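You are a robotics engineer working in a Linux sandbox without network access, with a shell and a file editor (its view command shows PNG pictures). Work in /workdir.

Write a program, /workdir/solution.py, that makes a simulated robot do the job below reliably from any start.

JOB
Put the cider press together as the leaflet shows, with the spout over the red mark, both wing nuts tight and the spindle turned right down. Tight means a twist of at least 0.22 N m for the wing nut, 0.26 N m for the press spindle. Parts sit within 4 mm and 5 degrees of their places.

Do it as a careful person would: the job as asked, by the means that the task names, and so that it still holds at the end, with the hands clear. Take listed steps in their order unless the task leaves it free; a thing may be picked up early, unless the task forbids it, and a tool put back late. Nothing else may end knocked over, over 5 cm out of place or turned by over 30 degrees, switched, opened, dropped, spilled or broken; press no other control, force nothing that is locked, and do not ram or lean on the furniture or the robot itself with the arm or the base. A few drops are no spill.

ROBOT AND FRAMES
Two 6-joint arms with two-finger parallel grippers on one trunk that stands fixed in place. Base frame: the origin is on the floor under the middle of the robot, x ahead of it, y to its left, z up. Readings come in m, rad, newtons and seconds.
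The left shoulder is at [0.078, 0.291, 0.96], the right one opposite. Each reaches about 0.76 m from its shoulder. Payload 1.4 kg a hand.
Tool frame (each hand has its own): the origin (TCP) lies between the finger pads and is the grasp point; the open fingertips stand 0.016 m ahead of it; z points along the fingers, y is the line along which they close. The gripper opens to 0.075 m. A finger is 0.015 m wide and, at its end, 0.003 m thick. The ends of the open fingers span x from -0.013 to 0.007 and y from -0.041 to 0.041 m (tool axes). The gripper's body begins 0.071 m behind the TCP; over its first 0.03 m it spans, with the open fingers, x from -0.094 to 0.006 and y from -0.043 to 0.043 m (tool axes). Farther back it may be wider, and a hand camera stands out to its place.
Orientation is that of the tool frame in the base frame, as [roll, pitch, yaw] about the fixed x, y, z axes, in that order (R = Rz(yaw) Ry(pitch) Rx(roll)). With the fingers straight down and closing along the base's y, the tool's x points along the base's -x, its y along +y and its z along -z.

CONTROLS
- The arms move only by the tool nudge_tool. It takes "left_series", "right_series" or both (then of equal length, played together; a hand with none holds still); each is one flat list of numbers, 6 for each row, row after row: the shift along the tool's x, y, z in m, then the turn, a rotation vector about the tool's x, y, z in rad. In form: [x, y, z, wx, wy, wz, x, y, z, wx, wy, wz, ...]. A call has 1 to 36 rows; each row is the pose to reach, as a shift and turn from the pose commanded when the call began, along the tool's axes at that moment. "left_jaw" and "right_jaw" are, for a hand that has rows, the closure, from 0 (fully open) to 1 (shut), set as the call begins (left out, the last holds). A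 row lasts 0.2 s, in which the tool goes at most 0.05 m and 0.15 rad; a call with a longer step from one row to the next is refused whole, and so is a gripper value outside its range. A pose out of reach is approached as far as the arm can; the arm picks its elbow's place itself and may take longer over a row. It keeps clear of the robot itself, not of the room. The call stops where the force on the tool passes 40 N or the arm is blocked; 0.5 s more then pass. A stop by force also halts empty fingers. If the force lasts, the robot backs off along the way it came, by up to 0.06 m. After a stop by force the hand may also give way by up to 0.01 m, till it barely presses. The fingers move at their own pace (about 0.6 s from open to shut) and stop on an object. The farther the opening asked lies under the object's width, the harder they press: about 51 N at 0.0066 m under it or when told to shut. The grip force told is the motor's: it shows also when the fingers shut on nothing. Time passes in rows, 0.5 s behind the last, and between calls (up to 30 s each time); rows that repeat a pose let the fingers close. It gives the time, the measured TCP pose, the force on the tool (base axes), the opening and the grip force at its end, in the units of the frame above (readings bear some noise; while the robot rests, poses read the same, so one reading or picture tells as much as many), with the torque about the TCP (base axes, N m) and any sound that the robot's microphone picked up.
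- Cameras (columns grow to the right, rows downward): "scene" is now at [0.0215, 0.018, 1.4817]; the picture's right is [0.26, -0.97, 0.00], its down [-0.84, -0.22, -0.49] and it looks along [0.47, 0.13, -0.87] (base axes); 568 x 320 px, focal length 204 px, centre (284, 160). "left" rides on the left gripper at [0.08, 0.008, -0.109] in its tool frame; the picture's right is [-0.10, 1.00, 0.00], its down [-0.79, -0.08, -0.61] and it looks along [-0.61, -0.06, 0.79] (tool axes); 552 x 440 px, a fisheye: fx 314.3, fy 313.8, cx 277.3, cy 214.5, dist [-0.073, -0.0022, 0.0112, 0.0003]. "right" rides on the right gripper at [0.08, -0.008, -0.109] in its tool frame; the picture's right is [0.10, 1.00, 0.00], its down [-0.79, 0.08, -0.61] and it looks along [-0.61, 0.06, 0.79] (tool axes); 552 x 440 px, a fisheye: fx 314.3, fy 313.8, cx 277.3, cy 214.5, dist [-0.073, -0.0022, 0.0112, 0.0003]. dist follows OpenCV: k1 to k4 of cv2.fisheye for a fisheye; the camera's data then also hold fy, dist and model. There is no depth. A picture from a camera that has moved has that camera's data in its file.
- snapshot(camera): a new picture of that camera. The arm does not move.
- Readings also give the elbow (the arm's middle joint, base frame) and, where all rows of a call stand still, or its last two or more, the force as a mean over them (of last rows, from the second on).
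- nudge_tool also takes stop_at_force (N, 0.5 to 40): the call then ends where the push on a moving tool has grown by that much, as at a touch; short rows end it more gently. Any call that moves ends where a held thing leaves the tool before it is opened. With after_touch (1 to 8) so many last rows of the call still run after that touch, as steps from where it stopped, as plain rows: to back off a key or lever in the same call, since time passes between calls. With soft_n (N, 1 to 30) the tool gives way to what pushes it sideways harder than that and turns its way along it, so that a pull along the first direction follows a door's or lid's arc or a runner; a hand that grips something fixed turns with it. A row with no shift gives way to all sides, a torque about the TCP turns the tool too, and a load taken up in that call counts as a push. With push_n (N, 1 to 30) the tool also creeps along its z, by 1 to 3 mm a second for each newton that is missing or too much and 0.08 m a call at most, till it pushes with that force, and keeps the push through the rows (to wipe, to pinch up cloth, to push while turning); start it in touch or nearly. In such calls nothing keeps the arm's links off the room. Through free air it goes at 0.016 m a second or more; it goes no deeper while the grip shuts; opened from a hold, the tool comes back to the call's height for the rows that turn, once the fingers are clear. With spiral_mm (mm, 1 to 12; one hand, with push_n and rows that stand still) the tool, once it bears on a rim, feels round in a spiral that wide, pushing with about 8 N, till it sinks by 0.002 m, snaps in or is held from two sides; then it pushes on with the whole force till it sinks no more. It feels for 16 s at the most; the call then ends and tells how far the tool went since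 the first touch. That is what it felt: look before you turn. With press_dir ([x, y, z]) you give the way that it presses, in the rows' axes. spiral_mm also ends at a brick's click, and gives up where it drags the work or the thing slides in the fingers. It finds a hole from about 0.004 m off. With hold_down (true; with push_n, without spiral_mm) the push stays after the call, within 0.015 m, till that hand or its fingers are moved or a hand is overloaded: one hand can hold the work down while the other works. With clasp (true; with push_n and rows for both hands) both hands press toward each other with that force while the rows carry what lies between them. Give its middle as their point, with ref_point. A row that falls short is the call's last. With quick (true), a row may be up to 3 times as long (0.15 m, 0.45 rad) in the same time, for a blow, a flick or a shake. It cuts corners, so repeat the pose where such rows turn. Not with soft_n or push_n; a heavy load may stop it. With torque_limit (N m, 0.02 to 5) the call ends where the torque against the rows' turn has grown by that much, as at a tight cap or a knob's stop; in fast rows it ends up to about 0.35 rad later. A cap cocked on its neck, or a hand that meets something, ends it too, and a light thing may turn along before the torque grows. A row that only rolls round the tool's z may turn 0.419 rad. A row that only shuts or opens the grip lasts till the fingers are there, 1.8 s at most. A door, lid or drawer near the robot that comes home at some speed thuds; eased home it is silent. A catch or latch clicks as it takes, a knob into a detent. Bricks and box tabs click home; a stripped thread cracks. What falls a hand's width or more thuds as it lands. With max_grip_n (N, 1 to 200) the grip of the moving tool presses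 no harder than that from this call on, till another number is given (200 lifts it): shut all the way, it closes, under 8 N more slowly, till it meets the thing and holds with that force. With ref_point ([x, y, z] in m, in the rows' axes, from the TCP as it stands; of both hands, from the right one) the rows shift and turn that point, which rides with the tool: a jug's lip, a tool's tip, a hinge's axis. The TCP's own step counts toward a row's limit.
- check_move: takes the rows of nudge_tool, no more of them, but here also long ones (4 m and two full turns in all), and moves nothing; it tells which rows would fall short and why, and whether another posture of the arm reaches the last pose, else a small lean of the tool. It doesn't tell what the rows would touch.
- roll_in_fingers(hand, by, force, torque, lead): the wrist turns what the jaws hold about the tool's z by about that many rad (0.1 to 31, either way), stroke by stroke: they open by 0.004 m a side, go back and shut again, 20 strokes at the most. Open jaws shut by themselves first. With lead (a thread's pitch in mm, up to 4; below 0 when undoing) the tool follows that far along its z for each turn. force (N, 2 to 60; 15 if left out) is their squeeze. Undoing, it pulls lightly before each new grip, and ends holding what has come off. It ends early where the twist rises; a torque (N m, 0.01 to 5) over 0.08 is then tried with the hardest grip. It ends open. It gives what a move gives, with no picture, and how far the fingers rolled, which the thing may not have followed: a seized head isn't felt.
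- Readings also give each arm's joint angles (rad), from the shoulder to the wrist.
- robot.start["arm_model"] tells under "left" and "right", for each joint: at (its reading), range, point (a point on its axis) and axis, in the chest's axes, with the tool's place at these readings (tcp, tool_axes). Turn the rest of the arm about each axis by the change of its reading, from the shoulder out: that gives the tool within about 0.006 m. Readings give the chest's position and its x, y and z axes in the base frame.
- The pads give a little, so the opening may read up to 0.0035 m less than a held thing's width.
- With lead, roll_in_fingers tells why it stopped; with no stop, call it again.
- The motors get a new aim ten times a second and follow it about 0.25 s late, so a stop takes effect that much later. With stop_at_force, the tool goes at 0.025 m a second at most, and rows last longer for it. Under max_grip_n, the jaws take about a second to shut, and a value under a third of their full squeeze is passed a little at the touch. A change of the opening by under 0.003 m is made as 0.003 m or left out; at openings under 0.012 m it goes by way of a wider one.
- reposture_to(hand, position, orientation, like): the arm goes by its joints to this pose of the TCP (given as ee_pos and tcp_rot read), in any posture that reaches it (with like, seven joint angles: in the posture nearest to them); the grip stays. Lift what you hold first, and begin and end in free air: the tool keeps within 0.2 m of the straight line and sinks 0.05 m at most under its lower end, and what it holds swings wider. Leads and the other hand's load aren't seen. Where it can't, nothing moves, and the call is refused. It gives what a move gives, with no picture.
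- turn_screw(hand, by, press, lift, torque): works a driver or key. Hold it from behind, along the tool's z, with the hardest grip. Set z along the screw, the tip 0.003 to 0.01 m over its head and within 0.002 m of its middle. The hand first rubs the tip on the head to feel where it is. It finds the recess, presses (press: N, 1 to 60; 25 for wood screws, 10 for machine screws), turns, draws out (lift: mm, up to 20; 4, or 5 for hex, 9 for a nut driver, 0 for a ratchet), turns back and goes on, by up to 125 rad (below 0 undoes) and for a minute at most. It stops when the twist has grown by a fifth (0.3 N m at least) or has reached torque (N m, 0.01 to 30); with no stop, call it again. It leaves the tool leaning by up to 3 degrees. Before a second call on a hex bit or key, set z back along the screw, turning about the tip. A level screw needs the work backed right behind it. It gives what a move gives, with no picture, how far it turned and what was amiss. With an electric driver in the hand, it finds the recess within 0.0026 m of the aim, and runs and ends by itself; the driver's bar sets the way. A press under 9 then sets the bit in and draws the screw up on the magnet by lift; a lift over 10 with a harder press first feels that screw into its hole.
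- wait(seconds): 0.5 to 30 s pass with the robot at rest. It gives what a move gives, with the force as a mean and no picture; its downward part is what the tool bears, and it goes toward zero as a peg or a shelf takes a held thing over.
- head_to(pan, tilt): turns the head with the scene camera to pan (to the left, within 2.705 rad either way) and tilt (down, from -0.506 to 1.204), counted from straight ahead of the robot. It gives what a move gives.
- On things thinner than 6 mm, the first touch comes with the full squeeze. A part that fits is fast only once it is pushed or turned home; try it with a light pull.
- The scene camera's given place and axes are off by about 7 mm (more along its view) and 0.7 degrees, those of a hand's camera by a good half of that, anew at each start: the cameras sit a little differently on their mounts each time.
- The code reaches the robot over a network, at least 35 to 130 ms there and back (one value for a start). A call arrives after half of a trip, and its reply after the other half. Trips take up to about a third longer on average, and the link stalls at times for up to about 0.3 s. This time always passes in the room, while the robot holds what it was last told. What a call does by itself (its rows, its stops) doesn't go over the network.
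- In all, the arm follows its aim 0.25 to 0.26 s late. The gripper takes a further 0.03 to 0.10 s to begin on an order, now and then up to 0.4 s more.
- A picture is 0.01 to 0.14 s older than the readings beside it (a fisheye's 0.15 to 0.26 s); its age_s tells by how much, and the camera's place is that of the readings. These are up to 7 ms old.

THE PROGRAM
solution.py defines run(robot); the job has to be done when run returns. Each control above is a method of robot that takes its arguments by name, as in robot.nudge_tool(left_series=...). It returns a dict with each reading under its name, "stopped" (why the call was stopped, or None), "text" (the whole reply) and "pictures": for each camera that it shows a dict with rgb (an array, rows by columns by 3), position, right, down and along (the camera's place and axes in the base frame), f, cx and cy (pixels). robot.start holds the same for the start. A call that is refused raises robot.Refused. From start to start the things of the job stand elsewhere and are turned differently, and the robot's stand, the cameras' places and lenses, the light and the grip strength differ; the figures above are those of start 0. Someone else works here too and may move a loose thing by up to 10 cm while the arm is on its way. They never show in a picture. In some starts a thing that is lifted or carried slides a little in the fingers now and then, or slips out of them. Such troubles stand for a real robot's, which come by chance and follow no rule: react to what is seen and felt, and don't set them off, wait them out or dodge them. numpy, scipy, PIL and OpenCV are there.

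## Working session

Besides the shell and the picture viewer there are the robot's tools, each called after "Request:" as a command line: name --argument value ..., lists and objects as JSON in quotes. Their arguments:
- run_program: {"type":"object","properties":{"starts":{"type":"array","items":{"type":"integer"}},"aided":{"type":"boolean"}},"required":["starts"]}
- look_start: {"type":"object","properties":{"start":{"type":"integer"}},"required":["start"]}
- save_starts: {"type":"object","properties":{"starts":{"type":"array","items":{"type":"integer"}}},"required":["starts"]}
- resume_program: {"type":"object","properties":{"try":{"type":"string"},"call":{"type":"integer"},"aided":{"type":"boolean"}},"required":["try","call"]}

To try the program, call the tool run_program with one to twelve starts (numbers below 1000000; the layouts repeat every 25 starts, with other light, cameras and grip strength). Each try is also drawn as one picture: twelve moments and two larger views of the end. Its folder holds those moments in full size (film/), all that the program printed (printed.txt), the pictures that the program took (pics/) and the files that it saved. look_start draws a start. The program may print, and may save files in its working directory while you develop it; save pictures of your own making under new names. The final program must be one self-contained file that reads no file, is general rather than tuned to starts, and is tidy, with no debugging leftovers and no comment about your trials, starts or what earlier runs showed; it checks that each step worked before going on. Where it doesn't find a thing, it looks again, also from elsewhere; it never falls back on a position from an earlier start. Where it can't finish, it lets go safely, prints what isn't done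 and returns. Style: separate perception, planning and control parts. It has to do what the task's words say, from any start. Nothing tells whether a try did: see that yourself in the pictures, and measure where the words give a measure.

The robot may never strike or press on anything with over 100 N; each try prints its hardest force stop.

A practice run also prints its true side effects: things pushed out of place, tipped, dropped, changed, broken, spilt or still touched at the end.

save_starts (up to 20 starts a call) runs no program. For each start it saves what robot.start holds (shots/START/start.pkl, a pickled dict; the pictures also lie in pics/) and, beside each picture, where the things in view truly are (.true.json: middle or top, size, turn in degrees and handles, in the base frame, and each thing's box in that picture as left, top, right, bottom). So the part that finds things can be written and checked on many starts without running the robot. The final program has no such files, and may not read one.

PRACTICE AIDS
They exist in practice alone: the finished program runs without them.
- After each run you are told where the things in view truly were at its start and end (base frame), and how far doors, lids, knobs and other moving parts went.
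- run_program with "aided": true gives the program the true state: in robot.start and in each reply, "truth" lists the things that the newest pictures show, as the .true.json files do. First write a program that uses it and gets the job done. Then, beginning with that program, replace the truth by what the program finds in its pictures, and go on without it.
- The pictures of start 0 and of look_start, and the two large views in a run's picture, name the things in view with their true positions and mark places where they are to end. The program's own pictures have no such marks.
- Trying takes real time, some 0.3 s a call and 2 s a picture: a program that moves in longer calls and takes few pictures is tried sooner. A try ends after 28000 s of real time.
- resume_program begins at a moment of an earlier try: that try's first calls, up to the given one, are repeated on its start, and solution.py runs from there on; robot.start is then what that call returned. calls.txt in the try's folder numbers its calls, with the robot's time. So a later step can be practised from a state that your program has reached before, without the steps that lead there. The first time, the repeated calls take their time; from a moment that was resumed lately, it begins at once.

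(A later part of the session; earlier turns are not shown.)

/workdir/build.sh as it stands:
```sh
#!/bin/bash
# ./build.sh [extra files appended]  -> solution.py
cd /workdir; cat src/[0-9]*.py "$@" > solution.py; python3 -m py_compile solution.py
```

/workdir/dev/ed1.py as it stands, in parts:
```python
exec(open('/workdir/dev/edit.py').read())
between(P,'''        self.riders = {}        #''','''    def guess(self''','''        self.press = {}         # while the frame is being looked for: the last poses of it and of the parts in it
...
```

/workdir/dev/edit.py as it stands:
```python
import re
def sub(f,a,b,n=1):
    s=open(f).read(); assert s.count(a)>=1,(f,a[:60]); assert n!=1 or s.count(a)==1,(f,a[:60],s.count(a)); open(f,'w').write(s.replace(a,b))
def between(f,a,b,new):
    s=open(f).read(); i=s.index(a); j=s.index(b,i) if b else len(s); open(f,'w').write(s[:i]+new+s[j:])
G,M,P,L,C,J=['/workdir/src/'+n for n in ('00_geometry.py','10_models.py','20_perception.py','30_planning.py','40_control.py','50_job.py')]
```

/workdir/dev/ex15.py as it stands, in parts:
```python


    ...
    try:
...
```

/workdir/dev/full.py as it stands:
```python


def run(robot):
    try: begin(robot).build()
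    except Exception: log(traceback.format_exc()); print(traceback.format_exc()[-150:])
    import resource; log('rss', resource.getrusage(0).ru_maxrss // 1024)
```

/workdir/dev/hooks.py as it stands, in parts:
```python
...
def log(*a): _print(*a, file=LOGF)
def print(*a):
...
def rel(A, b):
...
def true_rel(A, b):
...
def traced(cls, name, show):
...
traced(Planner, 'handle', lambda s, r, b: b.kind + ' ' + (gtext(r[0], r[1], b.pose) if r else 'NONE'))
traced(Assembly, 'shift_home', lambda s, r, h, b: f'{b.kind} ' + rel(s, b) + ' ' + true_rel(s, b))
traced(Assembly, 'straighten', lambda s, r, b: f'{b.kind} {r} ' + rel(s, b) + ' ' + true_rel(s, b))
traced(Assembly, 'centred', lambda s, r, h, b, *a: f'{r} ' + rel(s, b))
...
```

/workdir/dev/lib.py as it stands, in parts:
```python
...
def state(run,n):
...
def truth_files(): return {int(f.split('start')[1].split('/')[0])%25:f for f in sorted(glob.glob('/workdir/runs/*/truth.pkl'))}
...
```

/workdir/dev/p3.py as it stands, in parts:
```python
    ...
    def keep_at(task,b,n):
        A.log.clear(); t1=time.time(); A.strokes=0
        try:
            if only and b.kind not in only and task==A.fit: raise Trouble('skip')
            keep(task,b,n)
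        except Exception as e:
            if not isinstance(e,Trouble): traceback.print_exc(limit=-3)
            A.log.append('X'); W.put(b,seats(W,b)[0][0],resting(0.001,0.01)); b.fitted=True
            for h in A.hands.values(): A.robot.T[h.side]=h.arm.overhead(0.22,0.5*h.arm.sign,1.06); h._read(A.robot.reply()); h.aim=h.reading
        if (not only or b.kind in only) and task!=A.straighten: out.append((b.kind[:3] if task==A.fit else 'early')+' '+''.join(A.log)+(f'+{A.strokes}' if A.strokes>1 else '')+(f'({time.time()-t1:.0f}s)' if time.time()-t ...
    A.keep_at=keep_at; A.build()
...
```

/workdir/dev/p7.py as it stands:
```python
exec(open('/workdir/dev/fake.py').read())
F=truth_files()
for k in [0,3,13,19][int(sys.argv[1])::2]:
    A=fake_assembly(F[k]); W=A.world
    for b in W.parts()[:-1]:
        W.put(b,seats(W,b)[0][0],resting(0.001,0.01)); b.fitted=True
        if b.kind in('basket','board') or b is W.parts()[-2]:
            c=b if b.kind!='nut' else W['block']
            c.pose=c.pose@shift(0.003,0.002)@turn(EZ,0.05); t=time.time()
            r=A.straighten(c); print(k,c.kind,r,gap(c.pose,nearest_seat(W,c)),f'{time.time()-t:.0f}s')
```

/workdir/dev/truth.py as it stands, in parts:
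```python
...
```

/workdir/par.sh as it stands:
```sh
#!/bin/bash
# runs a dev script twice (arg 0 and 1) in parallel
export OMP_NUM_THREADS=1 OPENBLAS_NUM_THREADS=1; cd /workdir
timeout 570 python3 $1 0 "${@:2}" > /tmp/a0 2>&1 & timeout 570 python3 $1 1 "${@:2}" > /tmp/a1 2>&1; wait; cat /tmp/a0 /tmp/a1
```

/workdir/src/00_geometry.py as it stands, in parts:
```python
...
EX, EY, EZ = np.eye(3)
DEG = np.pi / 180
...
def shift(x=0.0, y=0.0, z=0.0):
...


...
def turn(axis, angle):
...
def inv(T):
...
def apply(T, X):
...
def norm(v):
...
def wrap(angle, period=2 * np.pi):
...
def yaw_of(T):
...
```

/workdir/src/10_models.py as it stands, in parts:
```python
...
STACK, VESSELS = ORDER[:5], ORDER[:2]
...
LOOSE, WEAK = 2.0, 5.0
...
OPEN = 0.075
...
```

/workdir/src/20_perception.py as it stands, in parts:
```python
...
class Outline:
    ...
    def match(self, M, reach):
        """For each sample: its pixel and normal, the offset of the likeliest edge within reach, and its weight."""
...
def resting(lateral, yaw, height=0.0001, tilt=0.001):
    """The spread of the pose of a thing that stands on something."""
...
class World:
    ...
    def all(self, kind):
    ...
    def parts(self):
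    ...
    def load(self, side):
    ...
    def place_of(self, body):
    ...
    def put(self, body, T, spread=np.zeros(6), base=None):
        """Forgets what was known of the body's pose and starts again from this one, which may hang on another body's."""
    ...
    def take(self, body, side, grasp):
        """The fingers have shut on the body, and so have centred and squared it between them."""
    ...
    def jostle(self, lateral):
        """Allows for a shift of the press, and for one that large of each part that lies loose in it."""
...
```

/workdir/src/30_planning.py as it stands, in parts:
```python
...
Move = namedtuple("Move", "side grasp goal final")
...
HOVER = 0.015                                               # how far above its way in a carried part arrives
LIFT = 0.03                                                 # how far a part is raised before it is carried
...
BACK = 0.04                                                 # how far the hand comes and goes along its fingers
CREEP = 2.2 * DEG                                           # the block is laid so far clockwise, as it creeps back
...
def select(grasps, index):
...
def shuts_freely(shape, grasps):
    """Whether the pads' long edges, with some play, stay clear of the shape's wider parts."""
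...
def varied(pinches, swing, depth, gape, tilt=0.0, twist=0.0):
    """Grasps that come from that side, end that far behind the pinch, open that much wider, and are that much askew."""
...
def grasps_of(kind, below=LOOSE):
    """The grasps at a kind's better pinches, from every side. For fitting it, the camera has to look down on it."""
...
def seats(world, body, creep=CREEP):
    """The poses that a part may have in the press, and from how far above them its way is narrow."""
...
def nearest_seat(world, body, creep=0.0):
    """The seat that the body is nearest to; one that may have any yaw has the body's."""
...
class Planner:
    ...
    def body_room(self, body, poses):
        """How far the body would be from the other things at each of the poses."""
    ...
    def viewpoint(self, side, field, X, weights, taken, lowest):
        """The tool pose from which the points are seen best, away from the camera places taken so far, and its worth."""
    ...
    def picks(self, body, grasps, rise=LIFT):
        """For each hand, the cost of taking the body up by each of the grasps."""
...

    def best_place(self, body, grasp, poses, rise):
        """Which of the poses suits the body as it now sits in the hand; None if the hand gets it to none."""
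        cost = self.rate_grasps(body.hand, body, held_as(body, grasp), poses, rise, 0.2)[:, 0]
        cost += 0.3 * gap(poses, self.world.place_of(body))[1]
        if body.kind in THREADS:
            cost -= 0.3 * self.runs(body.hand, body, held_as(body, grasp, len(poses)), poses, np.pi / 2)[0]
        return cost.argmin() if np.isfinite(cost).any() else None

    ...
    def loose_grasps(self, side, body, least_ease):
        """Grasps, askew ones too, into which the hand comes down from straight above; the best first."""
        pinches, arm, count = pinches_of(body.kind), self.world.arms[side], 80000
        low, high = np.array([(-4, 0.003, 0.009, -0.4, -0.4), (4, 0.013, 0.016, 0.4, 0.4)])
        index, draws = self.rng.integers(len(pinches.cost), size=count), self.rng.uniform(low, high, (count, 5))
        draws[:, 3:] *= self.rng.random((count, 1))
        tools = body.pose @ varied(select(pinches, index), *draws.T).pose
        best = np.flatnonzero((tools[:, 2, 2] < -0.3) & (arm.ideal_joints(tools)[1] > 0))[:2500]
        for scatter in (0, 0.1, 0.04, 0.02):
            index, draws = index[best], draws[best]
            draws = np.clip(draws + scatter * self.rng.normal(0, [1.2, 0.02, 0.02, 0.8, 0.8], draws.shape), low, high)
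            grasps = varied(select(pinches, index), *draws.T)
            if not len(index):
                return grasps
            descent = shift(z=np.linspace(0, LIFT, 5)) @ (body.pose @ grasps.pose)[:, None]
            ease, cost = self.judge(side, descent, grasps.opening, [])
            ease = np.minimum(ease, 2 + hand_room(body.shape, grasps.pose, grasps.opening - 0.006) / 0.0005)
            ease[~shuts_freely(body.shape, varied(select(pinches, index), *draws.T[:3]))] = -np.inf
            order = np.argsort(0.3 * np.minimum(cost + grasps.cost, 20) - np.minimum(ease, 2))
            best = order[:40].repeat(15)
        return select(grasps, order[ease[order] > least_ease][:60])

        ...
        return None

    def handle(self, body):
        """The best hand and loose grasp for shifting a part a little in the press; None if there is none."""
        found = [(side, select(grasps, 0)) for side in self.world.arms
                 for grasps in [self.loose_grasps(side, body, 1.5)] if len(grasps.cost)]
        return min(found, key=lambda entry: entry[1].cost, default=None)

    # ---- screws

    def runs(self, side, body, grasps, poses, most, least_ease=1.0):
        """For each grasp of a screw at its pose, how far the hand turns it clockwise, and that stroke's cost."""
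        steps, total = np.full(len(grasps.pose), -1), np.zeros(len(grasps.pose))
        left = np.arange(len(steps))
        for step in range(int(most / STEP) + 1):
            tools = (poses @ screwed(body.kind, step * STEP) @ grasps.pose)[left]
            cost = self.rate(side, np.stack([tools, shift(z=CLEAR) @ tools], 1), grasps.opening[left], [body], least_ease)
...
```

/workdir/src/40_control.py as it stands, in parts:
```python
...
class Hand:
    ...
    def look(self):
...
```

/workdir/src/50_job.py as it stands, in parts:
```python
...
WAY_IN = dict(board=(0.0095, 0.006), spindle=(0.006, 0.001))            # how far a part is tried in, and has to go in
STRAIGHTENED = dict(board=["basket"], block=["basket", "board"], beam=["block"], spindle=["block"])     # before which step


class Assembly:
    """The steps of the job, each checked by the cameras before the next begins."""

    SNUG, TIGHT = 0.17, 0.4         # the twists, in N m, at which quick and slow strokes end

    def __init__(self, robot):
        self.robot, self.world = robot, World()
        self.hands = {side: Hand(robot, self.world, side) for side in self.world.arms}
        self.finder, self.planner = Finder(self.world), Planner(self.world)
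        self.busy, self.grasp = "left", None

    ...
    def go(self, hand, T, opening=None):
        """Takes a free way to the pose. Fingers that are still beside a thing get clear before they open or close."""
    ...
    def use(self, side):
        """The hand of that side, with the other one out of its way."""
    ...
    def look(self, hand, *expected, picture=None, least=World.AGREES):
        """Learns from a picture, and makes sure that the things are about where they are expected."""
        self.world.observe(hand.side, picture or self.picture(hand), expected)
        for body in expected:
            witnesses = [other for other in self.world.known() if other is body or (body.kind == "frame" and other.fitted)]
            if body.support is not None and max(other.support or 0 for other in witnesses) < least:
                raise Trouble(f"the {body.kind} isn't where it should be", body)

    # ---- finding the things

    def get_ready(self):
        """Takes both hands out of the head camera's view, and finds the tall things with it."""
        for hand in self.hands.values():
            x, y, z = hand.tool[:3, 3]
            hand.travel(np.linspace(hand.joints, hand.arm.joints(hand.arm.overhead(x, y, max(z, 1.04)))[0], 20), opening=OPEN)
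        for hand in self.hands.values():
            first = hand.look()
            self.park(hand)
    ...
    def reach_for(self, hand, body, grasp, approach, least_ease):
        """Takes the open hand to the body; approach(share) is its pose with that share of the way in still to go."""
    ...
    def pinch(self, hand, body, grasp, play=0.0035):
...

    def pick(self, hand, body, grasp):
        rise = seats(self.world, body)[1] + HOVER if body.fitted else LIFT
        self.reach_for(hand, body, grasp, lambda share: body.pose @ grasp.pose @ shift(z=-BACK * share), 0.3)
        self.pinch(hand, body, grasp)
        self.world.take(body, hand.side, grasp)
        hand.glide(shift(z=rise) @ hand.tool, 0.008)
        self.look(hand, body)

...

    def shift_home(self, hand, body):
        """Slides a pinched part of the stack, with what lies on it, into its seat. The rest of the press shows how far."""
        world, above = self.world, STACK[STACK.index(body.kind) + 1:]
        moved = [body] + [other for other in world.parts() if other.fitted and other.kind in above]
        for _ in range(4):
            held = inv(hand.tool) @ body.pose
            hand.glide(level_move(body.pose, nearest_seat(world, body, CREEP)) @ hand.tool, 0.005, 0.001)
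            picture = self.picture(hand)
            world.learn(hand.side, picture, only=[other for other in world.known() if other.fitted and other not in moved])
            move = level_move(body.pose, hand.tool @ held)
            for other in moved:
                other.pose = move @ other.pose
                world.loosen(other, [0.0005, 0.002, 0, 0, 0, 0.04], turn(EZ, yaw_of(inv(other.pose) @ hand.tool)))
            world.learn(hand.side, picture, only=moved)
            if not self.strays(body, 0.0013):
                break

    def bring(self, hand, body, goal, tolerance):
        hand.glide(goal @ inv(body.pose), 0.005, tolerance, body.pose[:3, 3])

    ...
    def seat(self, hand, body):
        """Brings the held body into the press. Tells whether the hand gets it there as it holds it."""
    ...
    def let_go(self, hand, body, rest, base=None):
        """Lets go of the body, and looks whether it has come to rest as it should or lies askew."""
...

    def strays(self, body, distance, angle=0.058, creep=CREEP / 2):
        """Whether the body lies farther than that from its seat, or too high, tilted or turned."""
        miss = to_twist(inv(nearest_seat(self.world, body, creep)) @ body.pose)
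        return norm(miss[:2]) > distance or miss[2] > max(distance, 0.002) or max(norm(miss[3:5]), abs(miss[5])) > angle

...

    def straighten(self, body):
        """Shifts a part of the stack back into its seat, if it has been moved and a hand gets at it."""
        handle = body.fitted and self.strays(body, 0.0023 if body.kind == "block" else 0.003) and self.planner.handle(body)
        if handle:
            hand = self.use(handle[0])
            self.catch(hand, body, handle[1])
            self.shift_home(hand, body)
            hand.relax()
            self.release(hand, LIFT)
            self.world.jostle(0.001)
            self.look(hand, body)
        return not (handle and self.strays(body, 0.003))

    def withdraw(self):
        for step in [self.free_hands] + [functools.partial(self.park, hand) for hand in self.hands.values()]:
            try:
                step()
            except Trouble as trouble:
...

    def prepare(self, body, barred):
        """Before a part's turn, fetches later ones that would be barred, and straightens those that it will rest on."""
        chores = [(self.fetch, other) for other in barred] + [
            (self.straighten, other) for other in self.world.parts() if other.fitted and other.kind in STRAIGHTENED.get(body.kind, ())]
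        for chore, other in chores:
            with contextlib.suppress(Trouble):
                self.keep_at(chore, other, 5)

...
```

```bash
cd /workdir && cat > /tmp/e.py <<'E'
exec(open('/workdir/dev/edit.py').read())
between(L,'    def handle(self, body):','    # ---- screws','')
sub(L,'''    def best_place(self, body, grasp, poses, rise):''','''    def handle(self, body):
        """The move that shifts a part in the press back into its seat; None if there is none."""
        grasps = grasps_of(body.kind, WEAK)
        least, side, index = min((cost.min(), side, cost.argmin()) for side, cost in self.picks(body, grasps, 0.003).items())
        return Move(side, select(grasps, index), nearest_seat(self.world, body, CREEP), True) if least < np.inf else None

    def best_place(self, body, grasp, poses, rise):''')
sub(J,'''    def pick(self, hand, body, grasp):
        rise = seats(self.world, body)[1] + HOVER if body.fitted else LIFT
        self.reach_for(hand, body, grasp, lambda share: body.pose @ grasp.pose @ shift(z=-BACK * share), 0.3)
        self.pinch(hand, body, grasp)
        self.world.take(body, hand.side, grasp)
''','''    def grab(self, hand, body, grasp):
        self.reach_for(hand, body, grasp, lambda share: body.pose @ grasp.pose @ shift(z=-BACK * share), 0.3)
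        self.pinch(hand, body, grasp)
        self.world.take(body, hand.side, grasp)

    def pick(self, hand, body, grasp):
        rise = seats(self.world, body)[1] + HOVER if body.fitted else LIFT
        self.grab(hand, body, grasp)
''')
between(J,'    def shift_home(','    def bring(','')
sub(J,'''    def strays(self, body''','''    def shift_home(self, hand, body, move):
        """Slides a part of the stack, with what lies on it, into its seat."""
        world, frame, above = self.world, self.world["frame"], STACK[STACK.index(body.kind) + 1:]
        riders = {other: inv(body.pose) @ other.pose for other in world.parts() if other.fitted and other.kind in above}
        home = inv(frame.pose) @ move.goal
        self.grab(hand, body, move.grasp)
        try:
            for _ in range(5):
                self.bring(hand, body, shift(z=0.0005) @ frame.pose @ home, 0.001)
                for other, T in riders.items():
                    world.put(other, world.place_of(body) @ T, resting(0.002, 0.04, 0.001, 0.01), frame)
                self.look(hand)
                if norm((world.place_of(body) - frame.pose @ home)[:2, 3]) < 0.0009:
                    break
        finally:
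            self.let_go(hand, body, frame.pose @ home, frame)

    def strays(self, body''')
between(J,'    def straighten(','    def withdraw(','''    def straighten(self, body):
        """Shifts a part of the stack back into its seat, if a look from above bears out that it has been moved."""
        limit = 0.0025 if body.kind == "block" else 0.003
        if body.fitted and self.strays(body, limit):
            self.inspect(self.hands[self.busy], body)
        move = body.fitted and self.strays(body, limit) and self.planner.handle(body)
        if move:
            self.shift_home(self.use(move.side), body, move)
            self.inspect(self.hands[move.side], body)
        return not (move and self.strays(body, 0.003))

''')
sub(J,'''    # ---- finding the things
''','''    def inspect(self, hand, body):
        """Looks at a part in the press from above, and from another place than the hand is at."""
        X, camera = apply(body.pose, body.shape.marks), hand.tool @ self.world.mounts[hand.side]
        T = self.planner.viewpoint(hand.side, hand.field, X, np.ones(len(X)), [camera[:3, 3]], 0.88)[2]
        if T is not None:
            self.go(hand, T, OPEN)
            self.world.jostle(0.001)
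            self.look(hand, body)

    # ---- finding the things
''')
sub('/workdir/dev/hooks.py',"lambda s, r, h, b: f'{b.kind} ' + rel(s, b) + ' ' + true_rel(s, b))\ntraced(Assembly, 'straighten'","lambda s, r, h, b, m: '')\ntraced(Assembly, 'inspect', lambda s, r, h, b: f'{b.kind} ' + rel(s, b) + ' ' + true_rel(s, b))\ntraced(Assembly, 'straighten'")
E
python /tmp/e.py; sed -i 's/A.keep_at(A.straighten, W\[.block.\], 2)/A.straighten(W["block"])/' dev/ex15.py; ./build.sh dev/hooks.py dev/ex15.py
```

```text
(no output)
```

Request:
resume_program --try "031_start197" --call 732 --aided true

```text
start 197: the program ran to its end; ended at 1712 s after 231 calls; force stops 0; side effects: none; picture: runs/033_start197/film.png
truly, at the start (base frame, m): press frame middle [0.46, 0.16, 0.844], turned -91.0 degrees; juice pan middle [0.438, 0.423, 0.752], turned -82.0 degrees; basket of apple pulp middle [0.645, 0.261, 0.785], turned 30.0 degrees; half-round board middle [0.583, -0.309, 0.756], turned -56.0 degrees; half-round board middle [0.635, -0.163, 0.756], turned 1.0 degrees; press block middle [0.299, 0.034, 0.751], turned -67.0 degrees; thrust pad middle [0.336, -0.348, 0.751], turned -118.0 degrees; cross beam middle [0.471, -0.062, 0.749], turned 12.0 degrees; wing nut middle [0.374, -0.213, 0.75], turned -161.0 degrees; wing nut middle [0.379, -0.16, 0.75], turned -123.0 degrees; press spindle middle [0.641, 0.122, 0.751], turned 99.0 degrees
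truly, at the end (base frame, m): press frame middle [0.461, 0.161, 0.844], turned -92.0 degrees; juice pan middle [0.444, 0.162, 0.778], turned -92.0 degrees; basket of apple pulp middle [0.461, 0.161, 0.815], turned 22.0 degrees; half-round board middle [0.437, 0.163, 0.858], turned 87.0 degrees; half-round board middle [0.484, 0.161, 0.858], turned -93.0 degrees; press block middle [0.459, 0.161, 0.885], turned 86.0 degrees; thrust pad middle [0.458, 0.16, 0.901], turned 16.0 degrees; cross beam middle [0.46, 0.162, 0.931], turned -92.0 degrees; wing nut middle [0.458, 0.059, 0.95], turned -36.0 degrees; wing nut middle [0.464, 0.263, 0.95], turned -76.0 degrees; press spindle middle [0.641, 0.122, 0.751], turned 99.0 degrees; spindle rest middle [0.635, 0.067, 0.757], turned -79.0 degrees
```

```bash
cd /workdir && grep -vE "^#|see#" runs/033_start197/log.txt | cut -c1-130 | head -70
```

```text
> inspect block [ -1.   -2.9 134.5] yaw -178 tilt 0.2 TRUE [ -1  -3 134] yaw -178 tilt 0 
> handle block l w44 lean 60 
> let_go block [ -0.6   0.7 134.7] yaw 178 tilt 0.1 TRUE [ -1  -1 134] yaw 177 tilt 0 
> inspect block [ -0.8  -0.5 134.8] yaw 178 tilt 0.2 TRUE [ -1  -1 134] yaw 177 tilt 0 
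> straighten block True [ -0.8  -0.5 134.8] yaw 178 tilt 0.2 TRUE [ -1  -1 134] yaw 177 tilt 0 
grip force 0.1
> inspect block [ -0.8  -0.4 134.8] yaw 178 tilt 0.1 TRUE [ -1  -1 134] yaw 177 tilt 0 
> handle block r w44 lean 75 
> let_go block [  0.5  -4.7 135.1] yaw 177 tilt 0.1 TRUE [  1  -7 134] yaw 177 tilt 0 
> inspect block [  1.1  -6.1 135. ] yaw 177 tilt 0.1 TRUE [  1  -7 134] yaw 177 tilt 0 
> straighten block True [  1.1  -6.1 135. ] yaw 177 tilt 0.1 TRUE [  1  -7 134] yaw 177 tilt 0 
DISPLACED [0, 0.004]
> inspect block [  1.6  -6.3 135. ] yaw 177 tilt 0.1 TRUE [  1  -7 134] yaw 177 tilt 0 
> handle block l w44 lean 52 
> let_go block [  0.3  -1.6 133.6] yaw 178 tilt 0.4 TRUE [  1  -3 134] yaw 177 tilt 0 
> inspect block [  0.2  -0.9 134.9] yaw 177 tilt 1.7 TRUE [  1  -3 134] yaw 177 tilt 0 
> straighten block True [  0.2  -0.9 134.9] yaw 177 tilt 1.7 TRUE [  1  -3 134] yaw 177 tilt 0 
> inspect block [  0.4  -0.8 135.1] yaw 177 tilt 2.0 TRUE [  1  -3 134] yaw 177 tilt 0 
> handle block r w44 lean 77 
> let_go block [ -3.   -0.6 135.1] yaw 177 tilt 0.1 TRUE [ -2  -3 134] yaw 177 tilt 0 
> inspect block [ -2.6  -2.2 134.9] yaw 177 tilt 0.1 TRUE [ -2  -3 134] yaw 177 tilt 0 
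> straighten block True [ -2.6  -2.2 134.9] yaw 177 tilt 0.1 TRUE [ -2  -3 134] yaw 177 tilt 0 
DISPLACED [0.003, 0]
> inspect block [ -2.6  -2.1 134.9] yaw 177 tilt 0.0 TRUE [ -2  -3 134] yaw 177 tilt 0 
> handle block l w44 lean 60 
> let_go block [ -0.4   1.  134.5] yaw 178 tilt 0.2 TRUE [  0   0 134] yaw 179 tilt 0 
> inspect block [ -1.3   0.  134.5] yaw 178 tilt 0.2 TRUE [  0   0 134] yaw 179 tilt 0 
> straighten block True [ -1.3   0.  134.5] yaw 178 tilt 0.2 TRUE [  0   0 134] yaw 179 tilt 0 
> inspect block [ -1.2  -0.3 134.5] yaw 178 tilt 0.2 TRUE [  0   0 134] yaw 179 tilt 0 
> handle block r w44 lean 60 
> let_go block [  0.1   4.1 134.3] yaw 178 tilt 0.2 TRUE [  1   3 134] yaw 179 tilt 0 
> inspect block [ -0.5   5.  134.3] yaw 179 tilt 0.2 TRUE [  1   3 134] yaw 179 tilt 0 
> straighten block True [ -0.5   5.  134.3] yaw 179 tilt 0.2 TRUE [  1   3 134] yaw 179 tilt 0 
DISPLACED [0, -0.004]
> inspect block [ -0.2   4.3 134.3] yaw 178 tilt 0.2 TRUE [  1   3 134] yaw 179 tilt 0 
> handle block r w44 lean 82 
> let_go block [  0.8   0.6 134.8] yaw 178 tilt 0.1 TRUE [  1  -2 134] yaw 178 tilt 0 
> inspect block [  0.5  -1.  134.6] yaw 179 tilt 0.1 TRUE [  1  -2 134] yaw 178 tilt 0 
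> straighten block True [  0.5  -1.  134.6] yaw 179 tilt 0.1 TRUE [  1  -2 134] yaw 178 tilt 0 
> inspect block [  0.5  -0.5 134.7] yaw 178 tilt 0.2 TRUE [  1  -2 134] yaw 178 tilt 0 
> handle block l w44 lean 60 
> let_go block [  3.2  -1.8 134.6] yaw 178 tilt 0.2 TRUE [  3  -4 134] yaw 179 tilt 0 
> inspect block [  2.9  -3.1 134.7] yaw 178 tilt 0.2 TRUE [  3  -4 134] yaw 179 tilt 0 
> straighten block True [  2.9  -3.1 134.7] yaw 178 tilt 0.2 TRUE [  3  -4 134] yaw 179 tilt 0 
DISPLACED [-0.003, 0.002]
> inspect block [  2.8  -3.5 134.7] yaw 178 tilt 0.2 TRUE [  3  -4 134] yaw 179 tilt 0 
> handle block r w44 lean 52 
> let_go block [ -0.3  -0.5 134.6] yaw 178 tilt 0.2 TRUE [  0  -2 134] yaw 178 tilt 0 
> inspect block [ -0.1  -1.2 134.6] yaw 178 tilt 0.2 TRUE [  0  -2 134] yaw 178 tilt 0 
> straighten block True [ -0.1  -1.2 134.6] yaw 178 tilt 0.2 TRUE [  0  -2 134] yaw 178 tilt 0 
```

```bash
cd /workdir && cat > dev/v5.py <<'E'
exec(open('/workdir/dev/lib.py').read())
import re,collections
F=truth_files(); D=collections.defaultdict(list)
for f in sorted(glob.glob('/workdir/runs/0*_start*/log.txt')):
    r=int(f.split('/')[-2][:3]); k=int(f.split('start')[1].split('/')[0])%25
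    if r not in map(int,sys.argv[1:]): continue
    yaw=np.radians([t['yaw'] for t in pickle.load(open(F[k],'rb')) if t['name']=='press frame'][0]); R=turn(EZ,yaw)[:3,:3]
    for l in open(f):
        m=re.match(r'> let_go (\w+) \[(.*?)\] yaw (\S+) .*TRUE \[(.*?)\] yaw (\S+)',l)
        if m:
            e,t=np.array(m[2].split(),float),np.array(m[4].split(),float)
            if norm(e[:2])<8 and norm(e-t)<8: D[m[1]].append(np.r_[R@(e-t),(R@t)[:2],norm(t[:2])])
for k,v in D.items(): v=np.array(v); print(k,len(v),'est-true',v[:,:3].mean(0).round(2),v[:,:3].std(0).round(2),'true',v[:,3:5].mean(0).round(2),v[:,3:5].std(0).round(2),'max',np.sort(v[:,5])[-4:].round(1))
E
python dev/v5.py 27 29 30 31
```

```text
pan 40 est-true [-0.24  0.15  0.46] [0.44 0.84 0.19] true [ 0.64 -0.24] [0.83 1.14] max [2.8 2.8 3.  3. ]
basket 40 est-true [ 0.5  -0.41  0.18] [0.51 0.61 0.26] true [-0.02  0.31] [0.91 0.86] max [2.2 2.2 2.2 2.2]
board 83 est-true [0.02 0.25 0.43] [0.78 0.96 0.5 ] true [-0.21 -0.07] [1.32 1.22] max [3.2 3.2 3.6 4.1]
block 46 est-true [ 0.24 -0.23  0.24] [0.46 0.55 0.21] true [0.05 0.29] [1.13 0.87] max [2.2 2.2 2.8 3.2]
pad 38 est-true [ 0.04 -0.29  0.22] [0.45 0.58 0.2 ] true [0.66 0.01] [1.36 1.34] max [3.2 3.2 4.1 5. ]
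beam 39 est-true [ 0.08 -0.45  0.3 ] [0.62 0.75 0.27] true [-0.04  0.33] [0.59 0.8 ] max [1.4 1.4 1.4 1.4]
spindle 7 est-true [0.44 0.21 1.47] [0.87 0.57 0.38] true [-0.69  0.88] [0.46 0.34] max [1.4 1.4 1.4 1.4]
```

```bash
cd /workdir && cat > dev/v6.py <<'E'
exec(open('/workdir/dev/lib.py').read())
for r in sys.argv[1:]:
  for d in sorted(glob.glob('/workdir/runs/'+r+'_start*')):
    run=os.path.basename(d); out=[]
    for n in (10,9):
        if not os.path.exists(f'{d}/state/fit{n}.pkl'): continue
        W=state(run,f'fit{n}')
        out.append(' '.join(f"{b.kind[:3]} {norm((inv(W['frame'].pose)@b.pose)[:2,3])*1e3:.1f}"+(f"/{wrap(yaw_of(inv(W['frame'].pose)@b.pose),np.pi)/DEG:.0f}" if b.kind in('pan','board','block') else '') for b in W.parts()[:6] if n==9 or b.kind in ('block','pad')))
    print(run[:3],run[9:],' -> '.join(out))
E
python dev/v6.py 027 029 030 031
```

```text
027 127 blo 1.5/-2 pad 0.7
027 130 blo 1.2/-2 pad 1.3 -> pan 1.7/-1 bas 0.7 boa 2.0/4 boa 2.3/1 blo 0.6/1 pad 0.3
027 135 blo 0.7/-2 pad 0.5 -> pan 0.4/0 bas 1.8 boa 0.9/-1 boa 2.6/-1 blo 1.6/2 pad 0.4
027 136 blo 0.1/-2 pad 1.3 -> pan 0.6/0 bas 0.9 boa 1.9/-1 boa 1.9/1 blo 0.5/2 pad 2.0
027 140 blo 1.6/-2 pad 2.0 -> pan 1.5/-0 bas 1.1 boa 1.9/-1 boa 0.6/0 blo 0.9/3 pad 0.3
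027 142 blo 1.1/-2 pad 0.7 -> pan 1.1/0 bas 1.1 boa 1.6/-0 boa 1.1/-0 blo 0.6/2 pad 0.3
027 143 
027 144 blo 1.3/-2 pad 1.2
027 147 blo 2.2/-3 pad 2.7 -> pan 1.4/-0 bas 0.5 boa 2.2/-3 boa 1.8/-1 blo 2.2/1 pad 2.3
027 148 blo 0.2/-2 pad 0.8 -> pan 1.5/1 bas 0.9 boa 3.4/0 boa 1.2/0 blo 0.5/2 pad 1.4
029 152 blo 1.8/-2 pad 1.7 -> pan 0.2/-0 bas 0.4 boa 2.2/0 boa 0.6/-2 blo 1.5/1 pad 1.4
029 153 blo 0.5/-2 pad 2.1 -> pan 1.9/-2 bas 1.3 boa 1.9/-0 boa 0.7/0 blo 1.8/1 pad 1.7
029 157 blo 5.6/-3 pad 4.7 -> pan 0.7/-0 bas 1.7 boa 0.3/-1 boa 0.8/-0 blo 1.2/-0 pad 7.2
029 159 blo 1.6/-2 pad 1.7 -> pan 1.6/0 bas 1.1 boa 2.2/-1 boa 0.3/0 blo 2.6/2 pad 2.7
029 162 blo 2.3/-2 pad 3.8 -> pan 1.3/-0 bas 1.7 boa 0.6/-1 boa 2.7/1 blo 1.8/2 pad 2.9
029 163 blo 0.8/-2 pad 1.8 -> pan 1.9/1 bas 2.0 boa 2.3/0 boa 3.2/-0 blo 2.4/3 pad 9.8
029 168 blo 1.4/-2 pad 1.8 -> pan 0.9/1 bas 1.0 boa 1.8/0 boa 1.8/-0 blo 1.2/2 pad 1.3
029 169 blo 1.2/-2 pad 2.9 -> pan 1.4/-0 bas 0.6 boa 2.4/-1 boa 0.6/-1 blo 0.9/1 pad 1.6
029 171 blo 0.3/-2 pad 1.8 -> pan 2.0/1 bas 0.9 boa 1.7/-0 boa 1.8/-0 blo 0.8/2 pad 1.8
029 174 blo 1.0/-2 pad 0.7 -> pan 1.5/0 bas 1.2 boa 2.0/1 boa 1.9/1 blo 1.4/-1 pad 1.0
030 151 blo 1.5/-2 pad 1.3 -> pan 1.1/-0 bas 1.3 boa 0.4/-0 boa 1.6/-0 blo 1.4/2 pad 1.7
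030 155 blo 0.5/-2 pad 1.9
030 160 blo 0.2/-2 pad 1.5 -> pan 0.9/0 bas 1.2 boa 2.9/-1 boa 0.3/-0 blo 1.2/2 pad 1.7
030 161 blo 1.1/-2 pad 0.7
030 165 blo 0.8/-2 pad 1.3 -> pan 1.6/0 bas 0.8 boa 0.5/-2 boa 2.2/1 blo 1.3/2 pad 0.5
030 166 blo 1.5/-2 pad 2.4 -> pan 1.1/-0 bas 1.6 boa 3.8/-1 boa 1.1/-1 blo 1.3/2 pad 1.5
030 167 blo 1.0/-2 pad 0.8 -> pan 0.9/1 bas 0.6 boa 0.6/-1 boa 1.6/0 blo 1.0/2 pad 1.0
030 170 blo 1.4/-2 pad 1.4 -> pan 2.3/0 bas 0.2 boa 0.7/0 boa 1.0/-1 blo 0.5/-2 pad 0.1
030 172 
030 173 blo 2.7/-2 pad 3.7 -> pan 1.0/0 bas 0.8 boa 1.9/1 boa 1.1/-0 blo 1.0/3 pad 0.8
031 175 blo 1.4/-2 pad 1.3 -> pan 2.2/1 bas 0.7 boa 1.2/-0 boa 2.1/-0 blo 2.2/1 pad 2.0
031 179 blo 0.5/-2 pad 1.3 -> pan 1.2/0 bas 0.7 boa 1.5/-1 boa 0.5/-0 blo 1.5/2 pad 1.6
031 180 blo 1.1/-2 pad 2.4 -> pan 1.8/-1 bas 1.0 boa 0.8/-0 boa 1.3/-0 blo 1.6/1 pad 2.4
031 181 blo 2.0/-2 pad 2.0 -> pan 1.3/-1 bas 0.4 boa 1.2/-1 boa 1.0/-0 blo 1.4/2 pad 0.8
031 183 blo 0.8/-2 pad 2.3 -> pan 2.3/-0 bas 0.6 boa 0.9/0 boa 1.9/-0 blo 1.0/1 pad 2.0
031 186 blo 1.0/-2 pad 0.9 -> pan 0.9/-1 bas 0.9 boa 3.0/-2 boa 1.2/1 blo 2.3/1 pad 2.3
031 189 blo 0.4/-2 pad 0.6 -> pan 0.9/0 bas 0.9 boa 0.5/-1 boa 3.1/-1 blo 0.5/1 pad 0.6
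031 190 blo 0.9/-2 pad 2.0 -> pan 2.2/0 bas 0.3 boa 1.4/0 boa 1.4/-0 blo 1.0/3 pad 1.0
031 197 blo 2.0/-2 pad 3.1 -> pan 2.7/1 bas 0.6 boa 1.3/0 boa 2.6/-1 blo 4.4/-1 pad 3.7
031 198 blo 2.4/-3 pad 3.6 -> pan 0.4/-0 bas 1.6 boa 2.4/1 boa 2.1/-1 blo 0.8/4 pad 0.8
```

```bash
cd /workdir && cat > /tmp/e.py <<'E'
exec(open('/workdir/dev/edit.py').read())
between(J,'STRAIGHTENED = dict(','\n\nclass Assembly','''
# Before a part's turn: the earlier parts that are straightened, if they lie farther than this from their seats.
STRAIGHTENED = dict(board=dict(basket=0.003), block=dict(basket=0.003, board=0.003), beam=dict(block=0.0021),
                    spindle=dict(block=0.0028))
''')
sub(J,'''    def straighten(self, body):''','''    def straighten(self, limit, body):''')
sub(J,'''        limit = 0.0025 if body.kind == "block" else 0.003
''','')
sub(J,"return not (move and self.strays(body, 0.003))","return not (move and self.strays(body, limit))")
sub(J,'''        chores = [(self.fetch, other) for other in barred] + [
            (self.straighten, other) for other in self.world.parts() if other.fitted and other.kind in STRAIGHTENED.get(body.kind, ())]
''','''        chores = [(self.fetch, other) for other in barred]
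        for kind, limit in STRAIGHTENED.get(body.kind, {}).items():
            chores += [(functools.partial(self.straighten, limit), other) for other in self.world.all(kind)]
''')
sub(L,'''            ease[~shuts_freely(body.shape, varied(select(pinches, index), *draws.T[:3]))] = -np.inf
            order = np.argsort(0.3 * np.minimum(cost + grasps.cost, 20) - np.minimum(ease, 2))
''','''            square = varied(select(pinches, index), *draws.T[:3])
            ease[~shuts_freely(body.shape, square)] = -np.inf
            shove = np.maximum(-self.body_room(body, body.pose @ grasps.pose @ inv(square.pose)), 0)
            order = np.argsort(0.3 * np.minimum(cost + grasps.cost, 20) - np.minimum(ease, 2) + 80 * shove)
''')
sub('/workdir/dev/hooks.py',"traced(Assembly, 'straighten', lambda s, r, b:","traced(Assembly, 'straighten', lambda s, r, l, b:")
sub('/workdir/dev/p3.py',"and task!=A.straighten:","and task in (A.fit,A.fetch):")
sub('/workdir/dev/p7.py',"A.straighten(c)","A.straighten(0.002,c)")
E
python /tmp/e.py; ./par.sh dev/p7.py; ./par.sh dev/p3.py spindle block board pad nut beam 0 1 2 3 4 5 6 7 8 9 10 11 12
```

```text
0 basket True (np.float64(6.206335383118183e-17), np.float64(0.0)) 0s
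0 board True (np.float64(7.850462293418876e-17), np.float64(0.0)) 0s
0 board True (np.float64(4.163336342344337e-17), np.float64(0.0)) 0s
0 block True (np.float64(4.163336342344337e-17), np.float64(0.038397243543875255)) 1s
13 basket True (np.float64(1.7554167342883506e-16), np.float64(1.9549985213021942e-17)) 0s
13 board True (np.float64(1.4752290795525882e-16), np.float64(5.594630136505647e-19)) 0s
13 board True (np.float64(2.482534153247273e-16), np.float64(9.509512937002811e-21)) 0s
13 block True (np.float64(1.7772239894833365e-16), np.float64(0.03839724354387525)) 1s
3 basket True (np.float64(1.1102230246251565e-16), np.float64(4.138859770707557e-18)) 1s
3 board True (np.float64(3.236828524569469e-16), np.float64(2.7901465011958953e-18)) 0s
3 board True (np.float64(1.7554167342883506e-16), np.float64(4.175151988925025e-18)) 0s
3 block True (np.float64(1.2412670766236366e-16), np.float64(0.038397243543875234)) 1s
19 basket True (np.float64(1.6653345369377348e-16), np.float64(2.9069613850143395e-17)) 0s
19 board True (np.float64(3.040470972244059e-16), np.float64(4.175151988925031e-18)) 0s
19 board True (np.float64(1.1102230246251565e-16), np.float64(4.175151988925056e-18)) 0s
19 block True (np.float64(1.6653345369377348e-16), np.float64(0.03839724354387525)) 1s
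0 boa l22|boa r15|blo r15|pad r15|bea l0|nut r15|nut r30|spi l22 10s sim 225s
2 early Hlspw14c6.0_6/39 |early Hlspw9c3.1^16/15 |boa r45|boa r30r38|blo l15|pad l23|bea l38|nut l22|nut r30|spi Hlspw14c1.1_13/58 l6l39 29s sim 313s
4 boa l8|boa l8|blo l38|pad l38|bea l0|nut l15|nut l38|spi l30 9s sim 206s
6 boa l8|boa l22|blo r0l23|pad r38|bea l0|nut r30|nut l8|spi Hlspw26c0.9^6/7 l22 17s sim 274s
8 boa l0|boa r8r30|blo l0|pad l30|bea l8|nut r22|nut l45|spi l33 10s sim 243s
10 boa l8|boa l8|blo l22|pad r0l15|bea l22|nut r38|nut r8l15|spi Hrspw14c0.8^16/-61 r6l39 25s sim 328s
12 boa l0|boa l0|blo r8l22|pad l22|bea l22|nut r30|nut r8l15|spi r23l39 16s sim 304s
rss 234
1 boa l0|boa l8|blo l0|pad l30|bea l8|nut r38|nut r8l15|spi Hrspw14c1.1_7/1 l43 24s sim 274s
3 boa l8|boa r8l8|blo Hrblw44c1.0_13/21 l30|pad l22|bea l0|nut l15|nut l30|spi Hlspw9c2.8^9/34 l39 20s sim 281s
5 boa r38|boa r30|blo l0|pad l15|bea l30|nut r22|nut l45|spi Hlspw9c2.8^11/33 Hlspw14c0.9^12/60 l9(8s) 18s sim 255s
7 boa l8|boa r15l8|blo l8|pad l0|bea l15|nut r38|nut r0l8|spi Hrspw9c2.7^13/-30 l26 23s sim 292s
9 boa l8|boa l23|blo Hrblw44c0.9^14/11 l22|pad l0|bea l8|nut r30|nut l8|spi Hrspw14c1.0_11/-23 r2l26 24s sim 297s
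11 early Hlspw9c2.9_2/13 |early Hlspw9c2.9_2/-1 |boa r45|boa l8|blo l15|pad l45|bea l38|nut r30|nut r45l22|spi Hlspw9c3.0^21/2 Hlspw14c0.8_11/67 l26 29s sim 311s
rss 259
```

```bash
cd /workdir && ./par.sh dev/p3.py 13 14 15 16 17 18 19 20 21 22 23 24
```

```text
13 pan l15|bas l30|boa r0|boa r23|blo Hrblw44c1.4^4/26 l8|pad r15|bea l8|nut r15|nut r30|spi r16 29s sim 279s
15 pan l8(12s)|bas l23|boa l8|boa l23|blo r8l15|pad l38|bea l22|nut r38|nut l45|spi Hlspw9c2.8_4/18 Hlspw9c2.8^13/41 Hlspw14c1.0_8/-67 l14l17(13s) 41s sim 375s
17 pan l8!no free way for the left al8(83s)|bas Hlbaw7c0.6_11/9 l23|boa l8|boa l8|blo r30r45|pad r38|bea l22|nut r30|nut r22l15|spi r14l39 104s sim 371s
19 pan l8l23|bas l30|boa l8|boa r8l7|blo l15|pad l15|bea Hlbew32c2.0^13/36 l30|nut l30|nut l38|spi Hrspw9c2.7^16/16 l22 23s sim 341s
21 pan l22|bas l30|boa r30|boa r22|blo r30|pad l15|bea r45|nut r22|nut r45|spi Hlspw9c2.8^11/38 l39 27s sim 292s
23 pan l8(19s)|bas Hlbaw7c0.6_8/38 l30|boa l23|boa l8|blo Hrblw44c1.2^18/64 l38|pad l30|bea l30|nut r30|nut r8l15|spi Hrspw14c1.3_13/33 l47 54s sim 365s
rss 395
14 pan l15|bas l8|boa r15r22|boa r0r30|blo r22|pad l0|bea l0|nut l15|nut l30|spi l22 22s sim 307s
16 pan l15(9s)|bas l38|boa l8|boa l8|blo l15|pad l22|bea r30l30|nut r38|nut r0l22|spi r40l23 29s sim 356s
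18 pan l22|bas l23|boa l22|boa r22|blo Hrblw44c1.2_6/-24 r23|pad r22|bea r38|nut r22|nut l45|spi Hlspw9c2.7_16/42 l39 32s sim 286s
20 pan l22|bas l22|boa l22|boa l30|blo l0|pad l8|bea l22|nut r8l15|nut l15|spi Hlspw9c2.4^7/-61 l39(11s) 44s sim 301s
22 pan l8|bas l30|boa r38|boa r30l38|blo l8|pad r15l15|bea l23|nut l30|nut l22|spi Hlspw9c2.9_3/16 Hlspw14c1.7^12/45 l14l39(11s) 37s sim 368s
24 pan l15|bas l22|boa l8|boa r38|blo r30l0|pad l8|bea l0|nut l8|nut l15|spi Hlspw14c1.0_2/59 l24 25s sim 303s
rss 231
```

```bash
cd /workdir && cp -r src old/src_034 && ./build.sh dev/hooks.py dev/full.py && rm -rf runs/030_*/pics runs/030_*/ov runs/03[23]_*/pics; df -h /workdir | tail -1
```

```text
/dev/vda        252G  6.2G   75G   8% /
```

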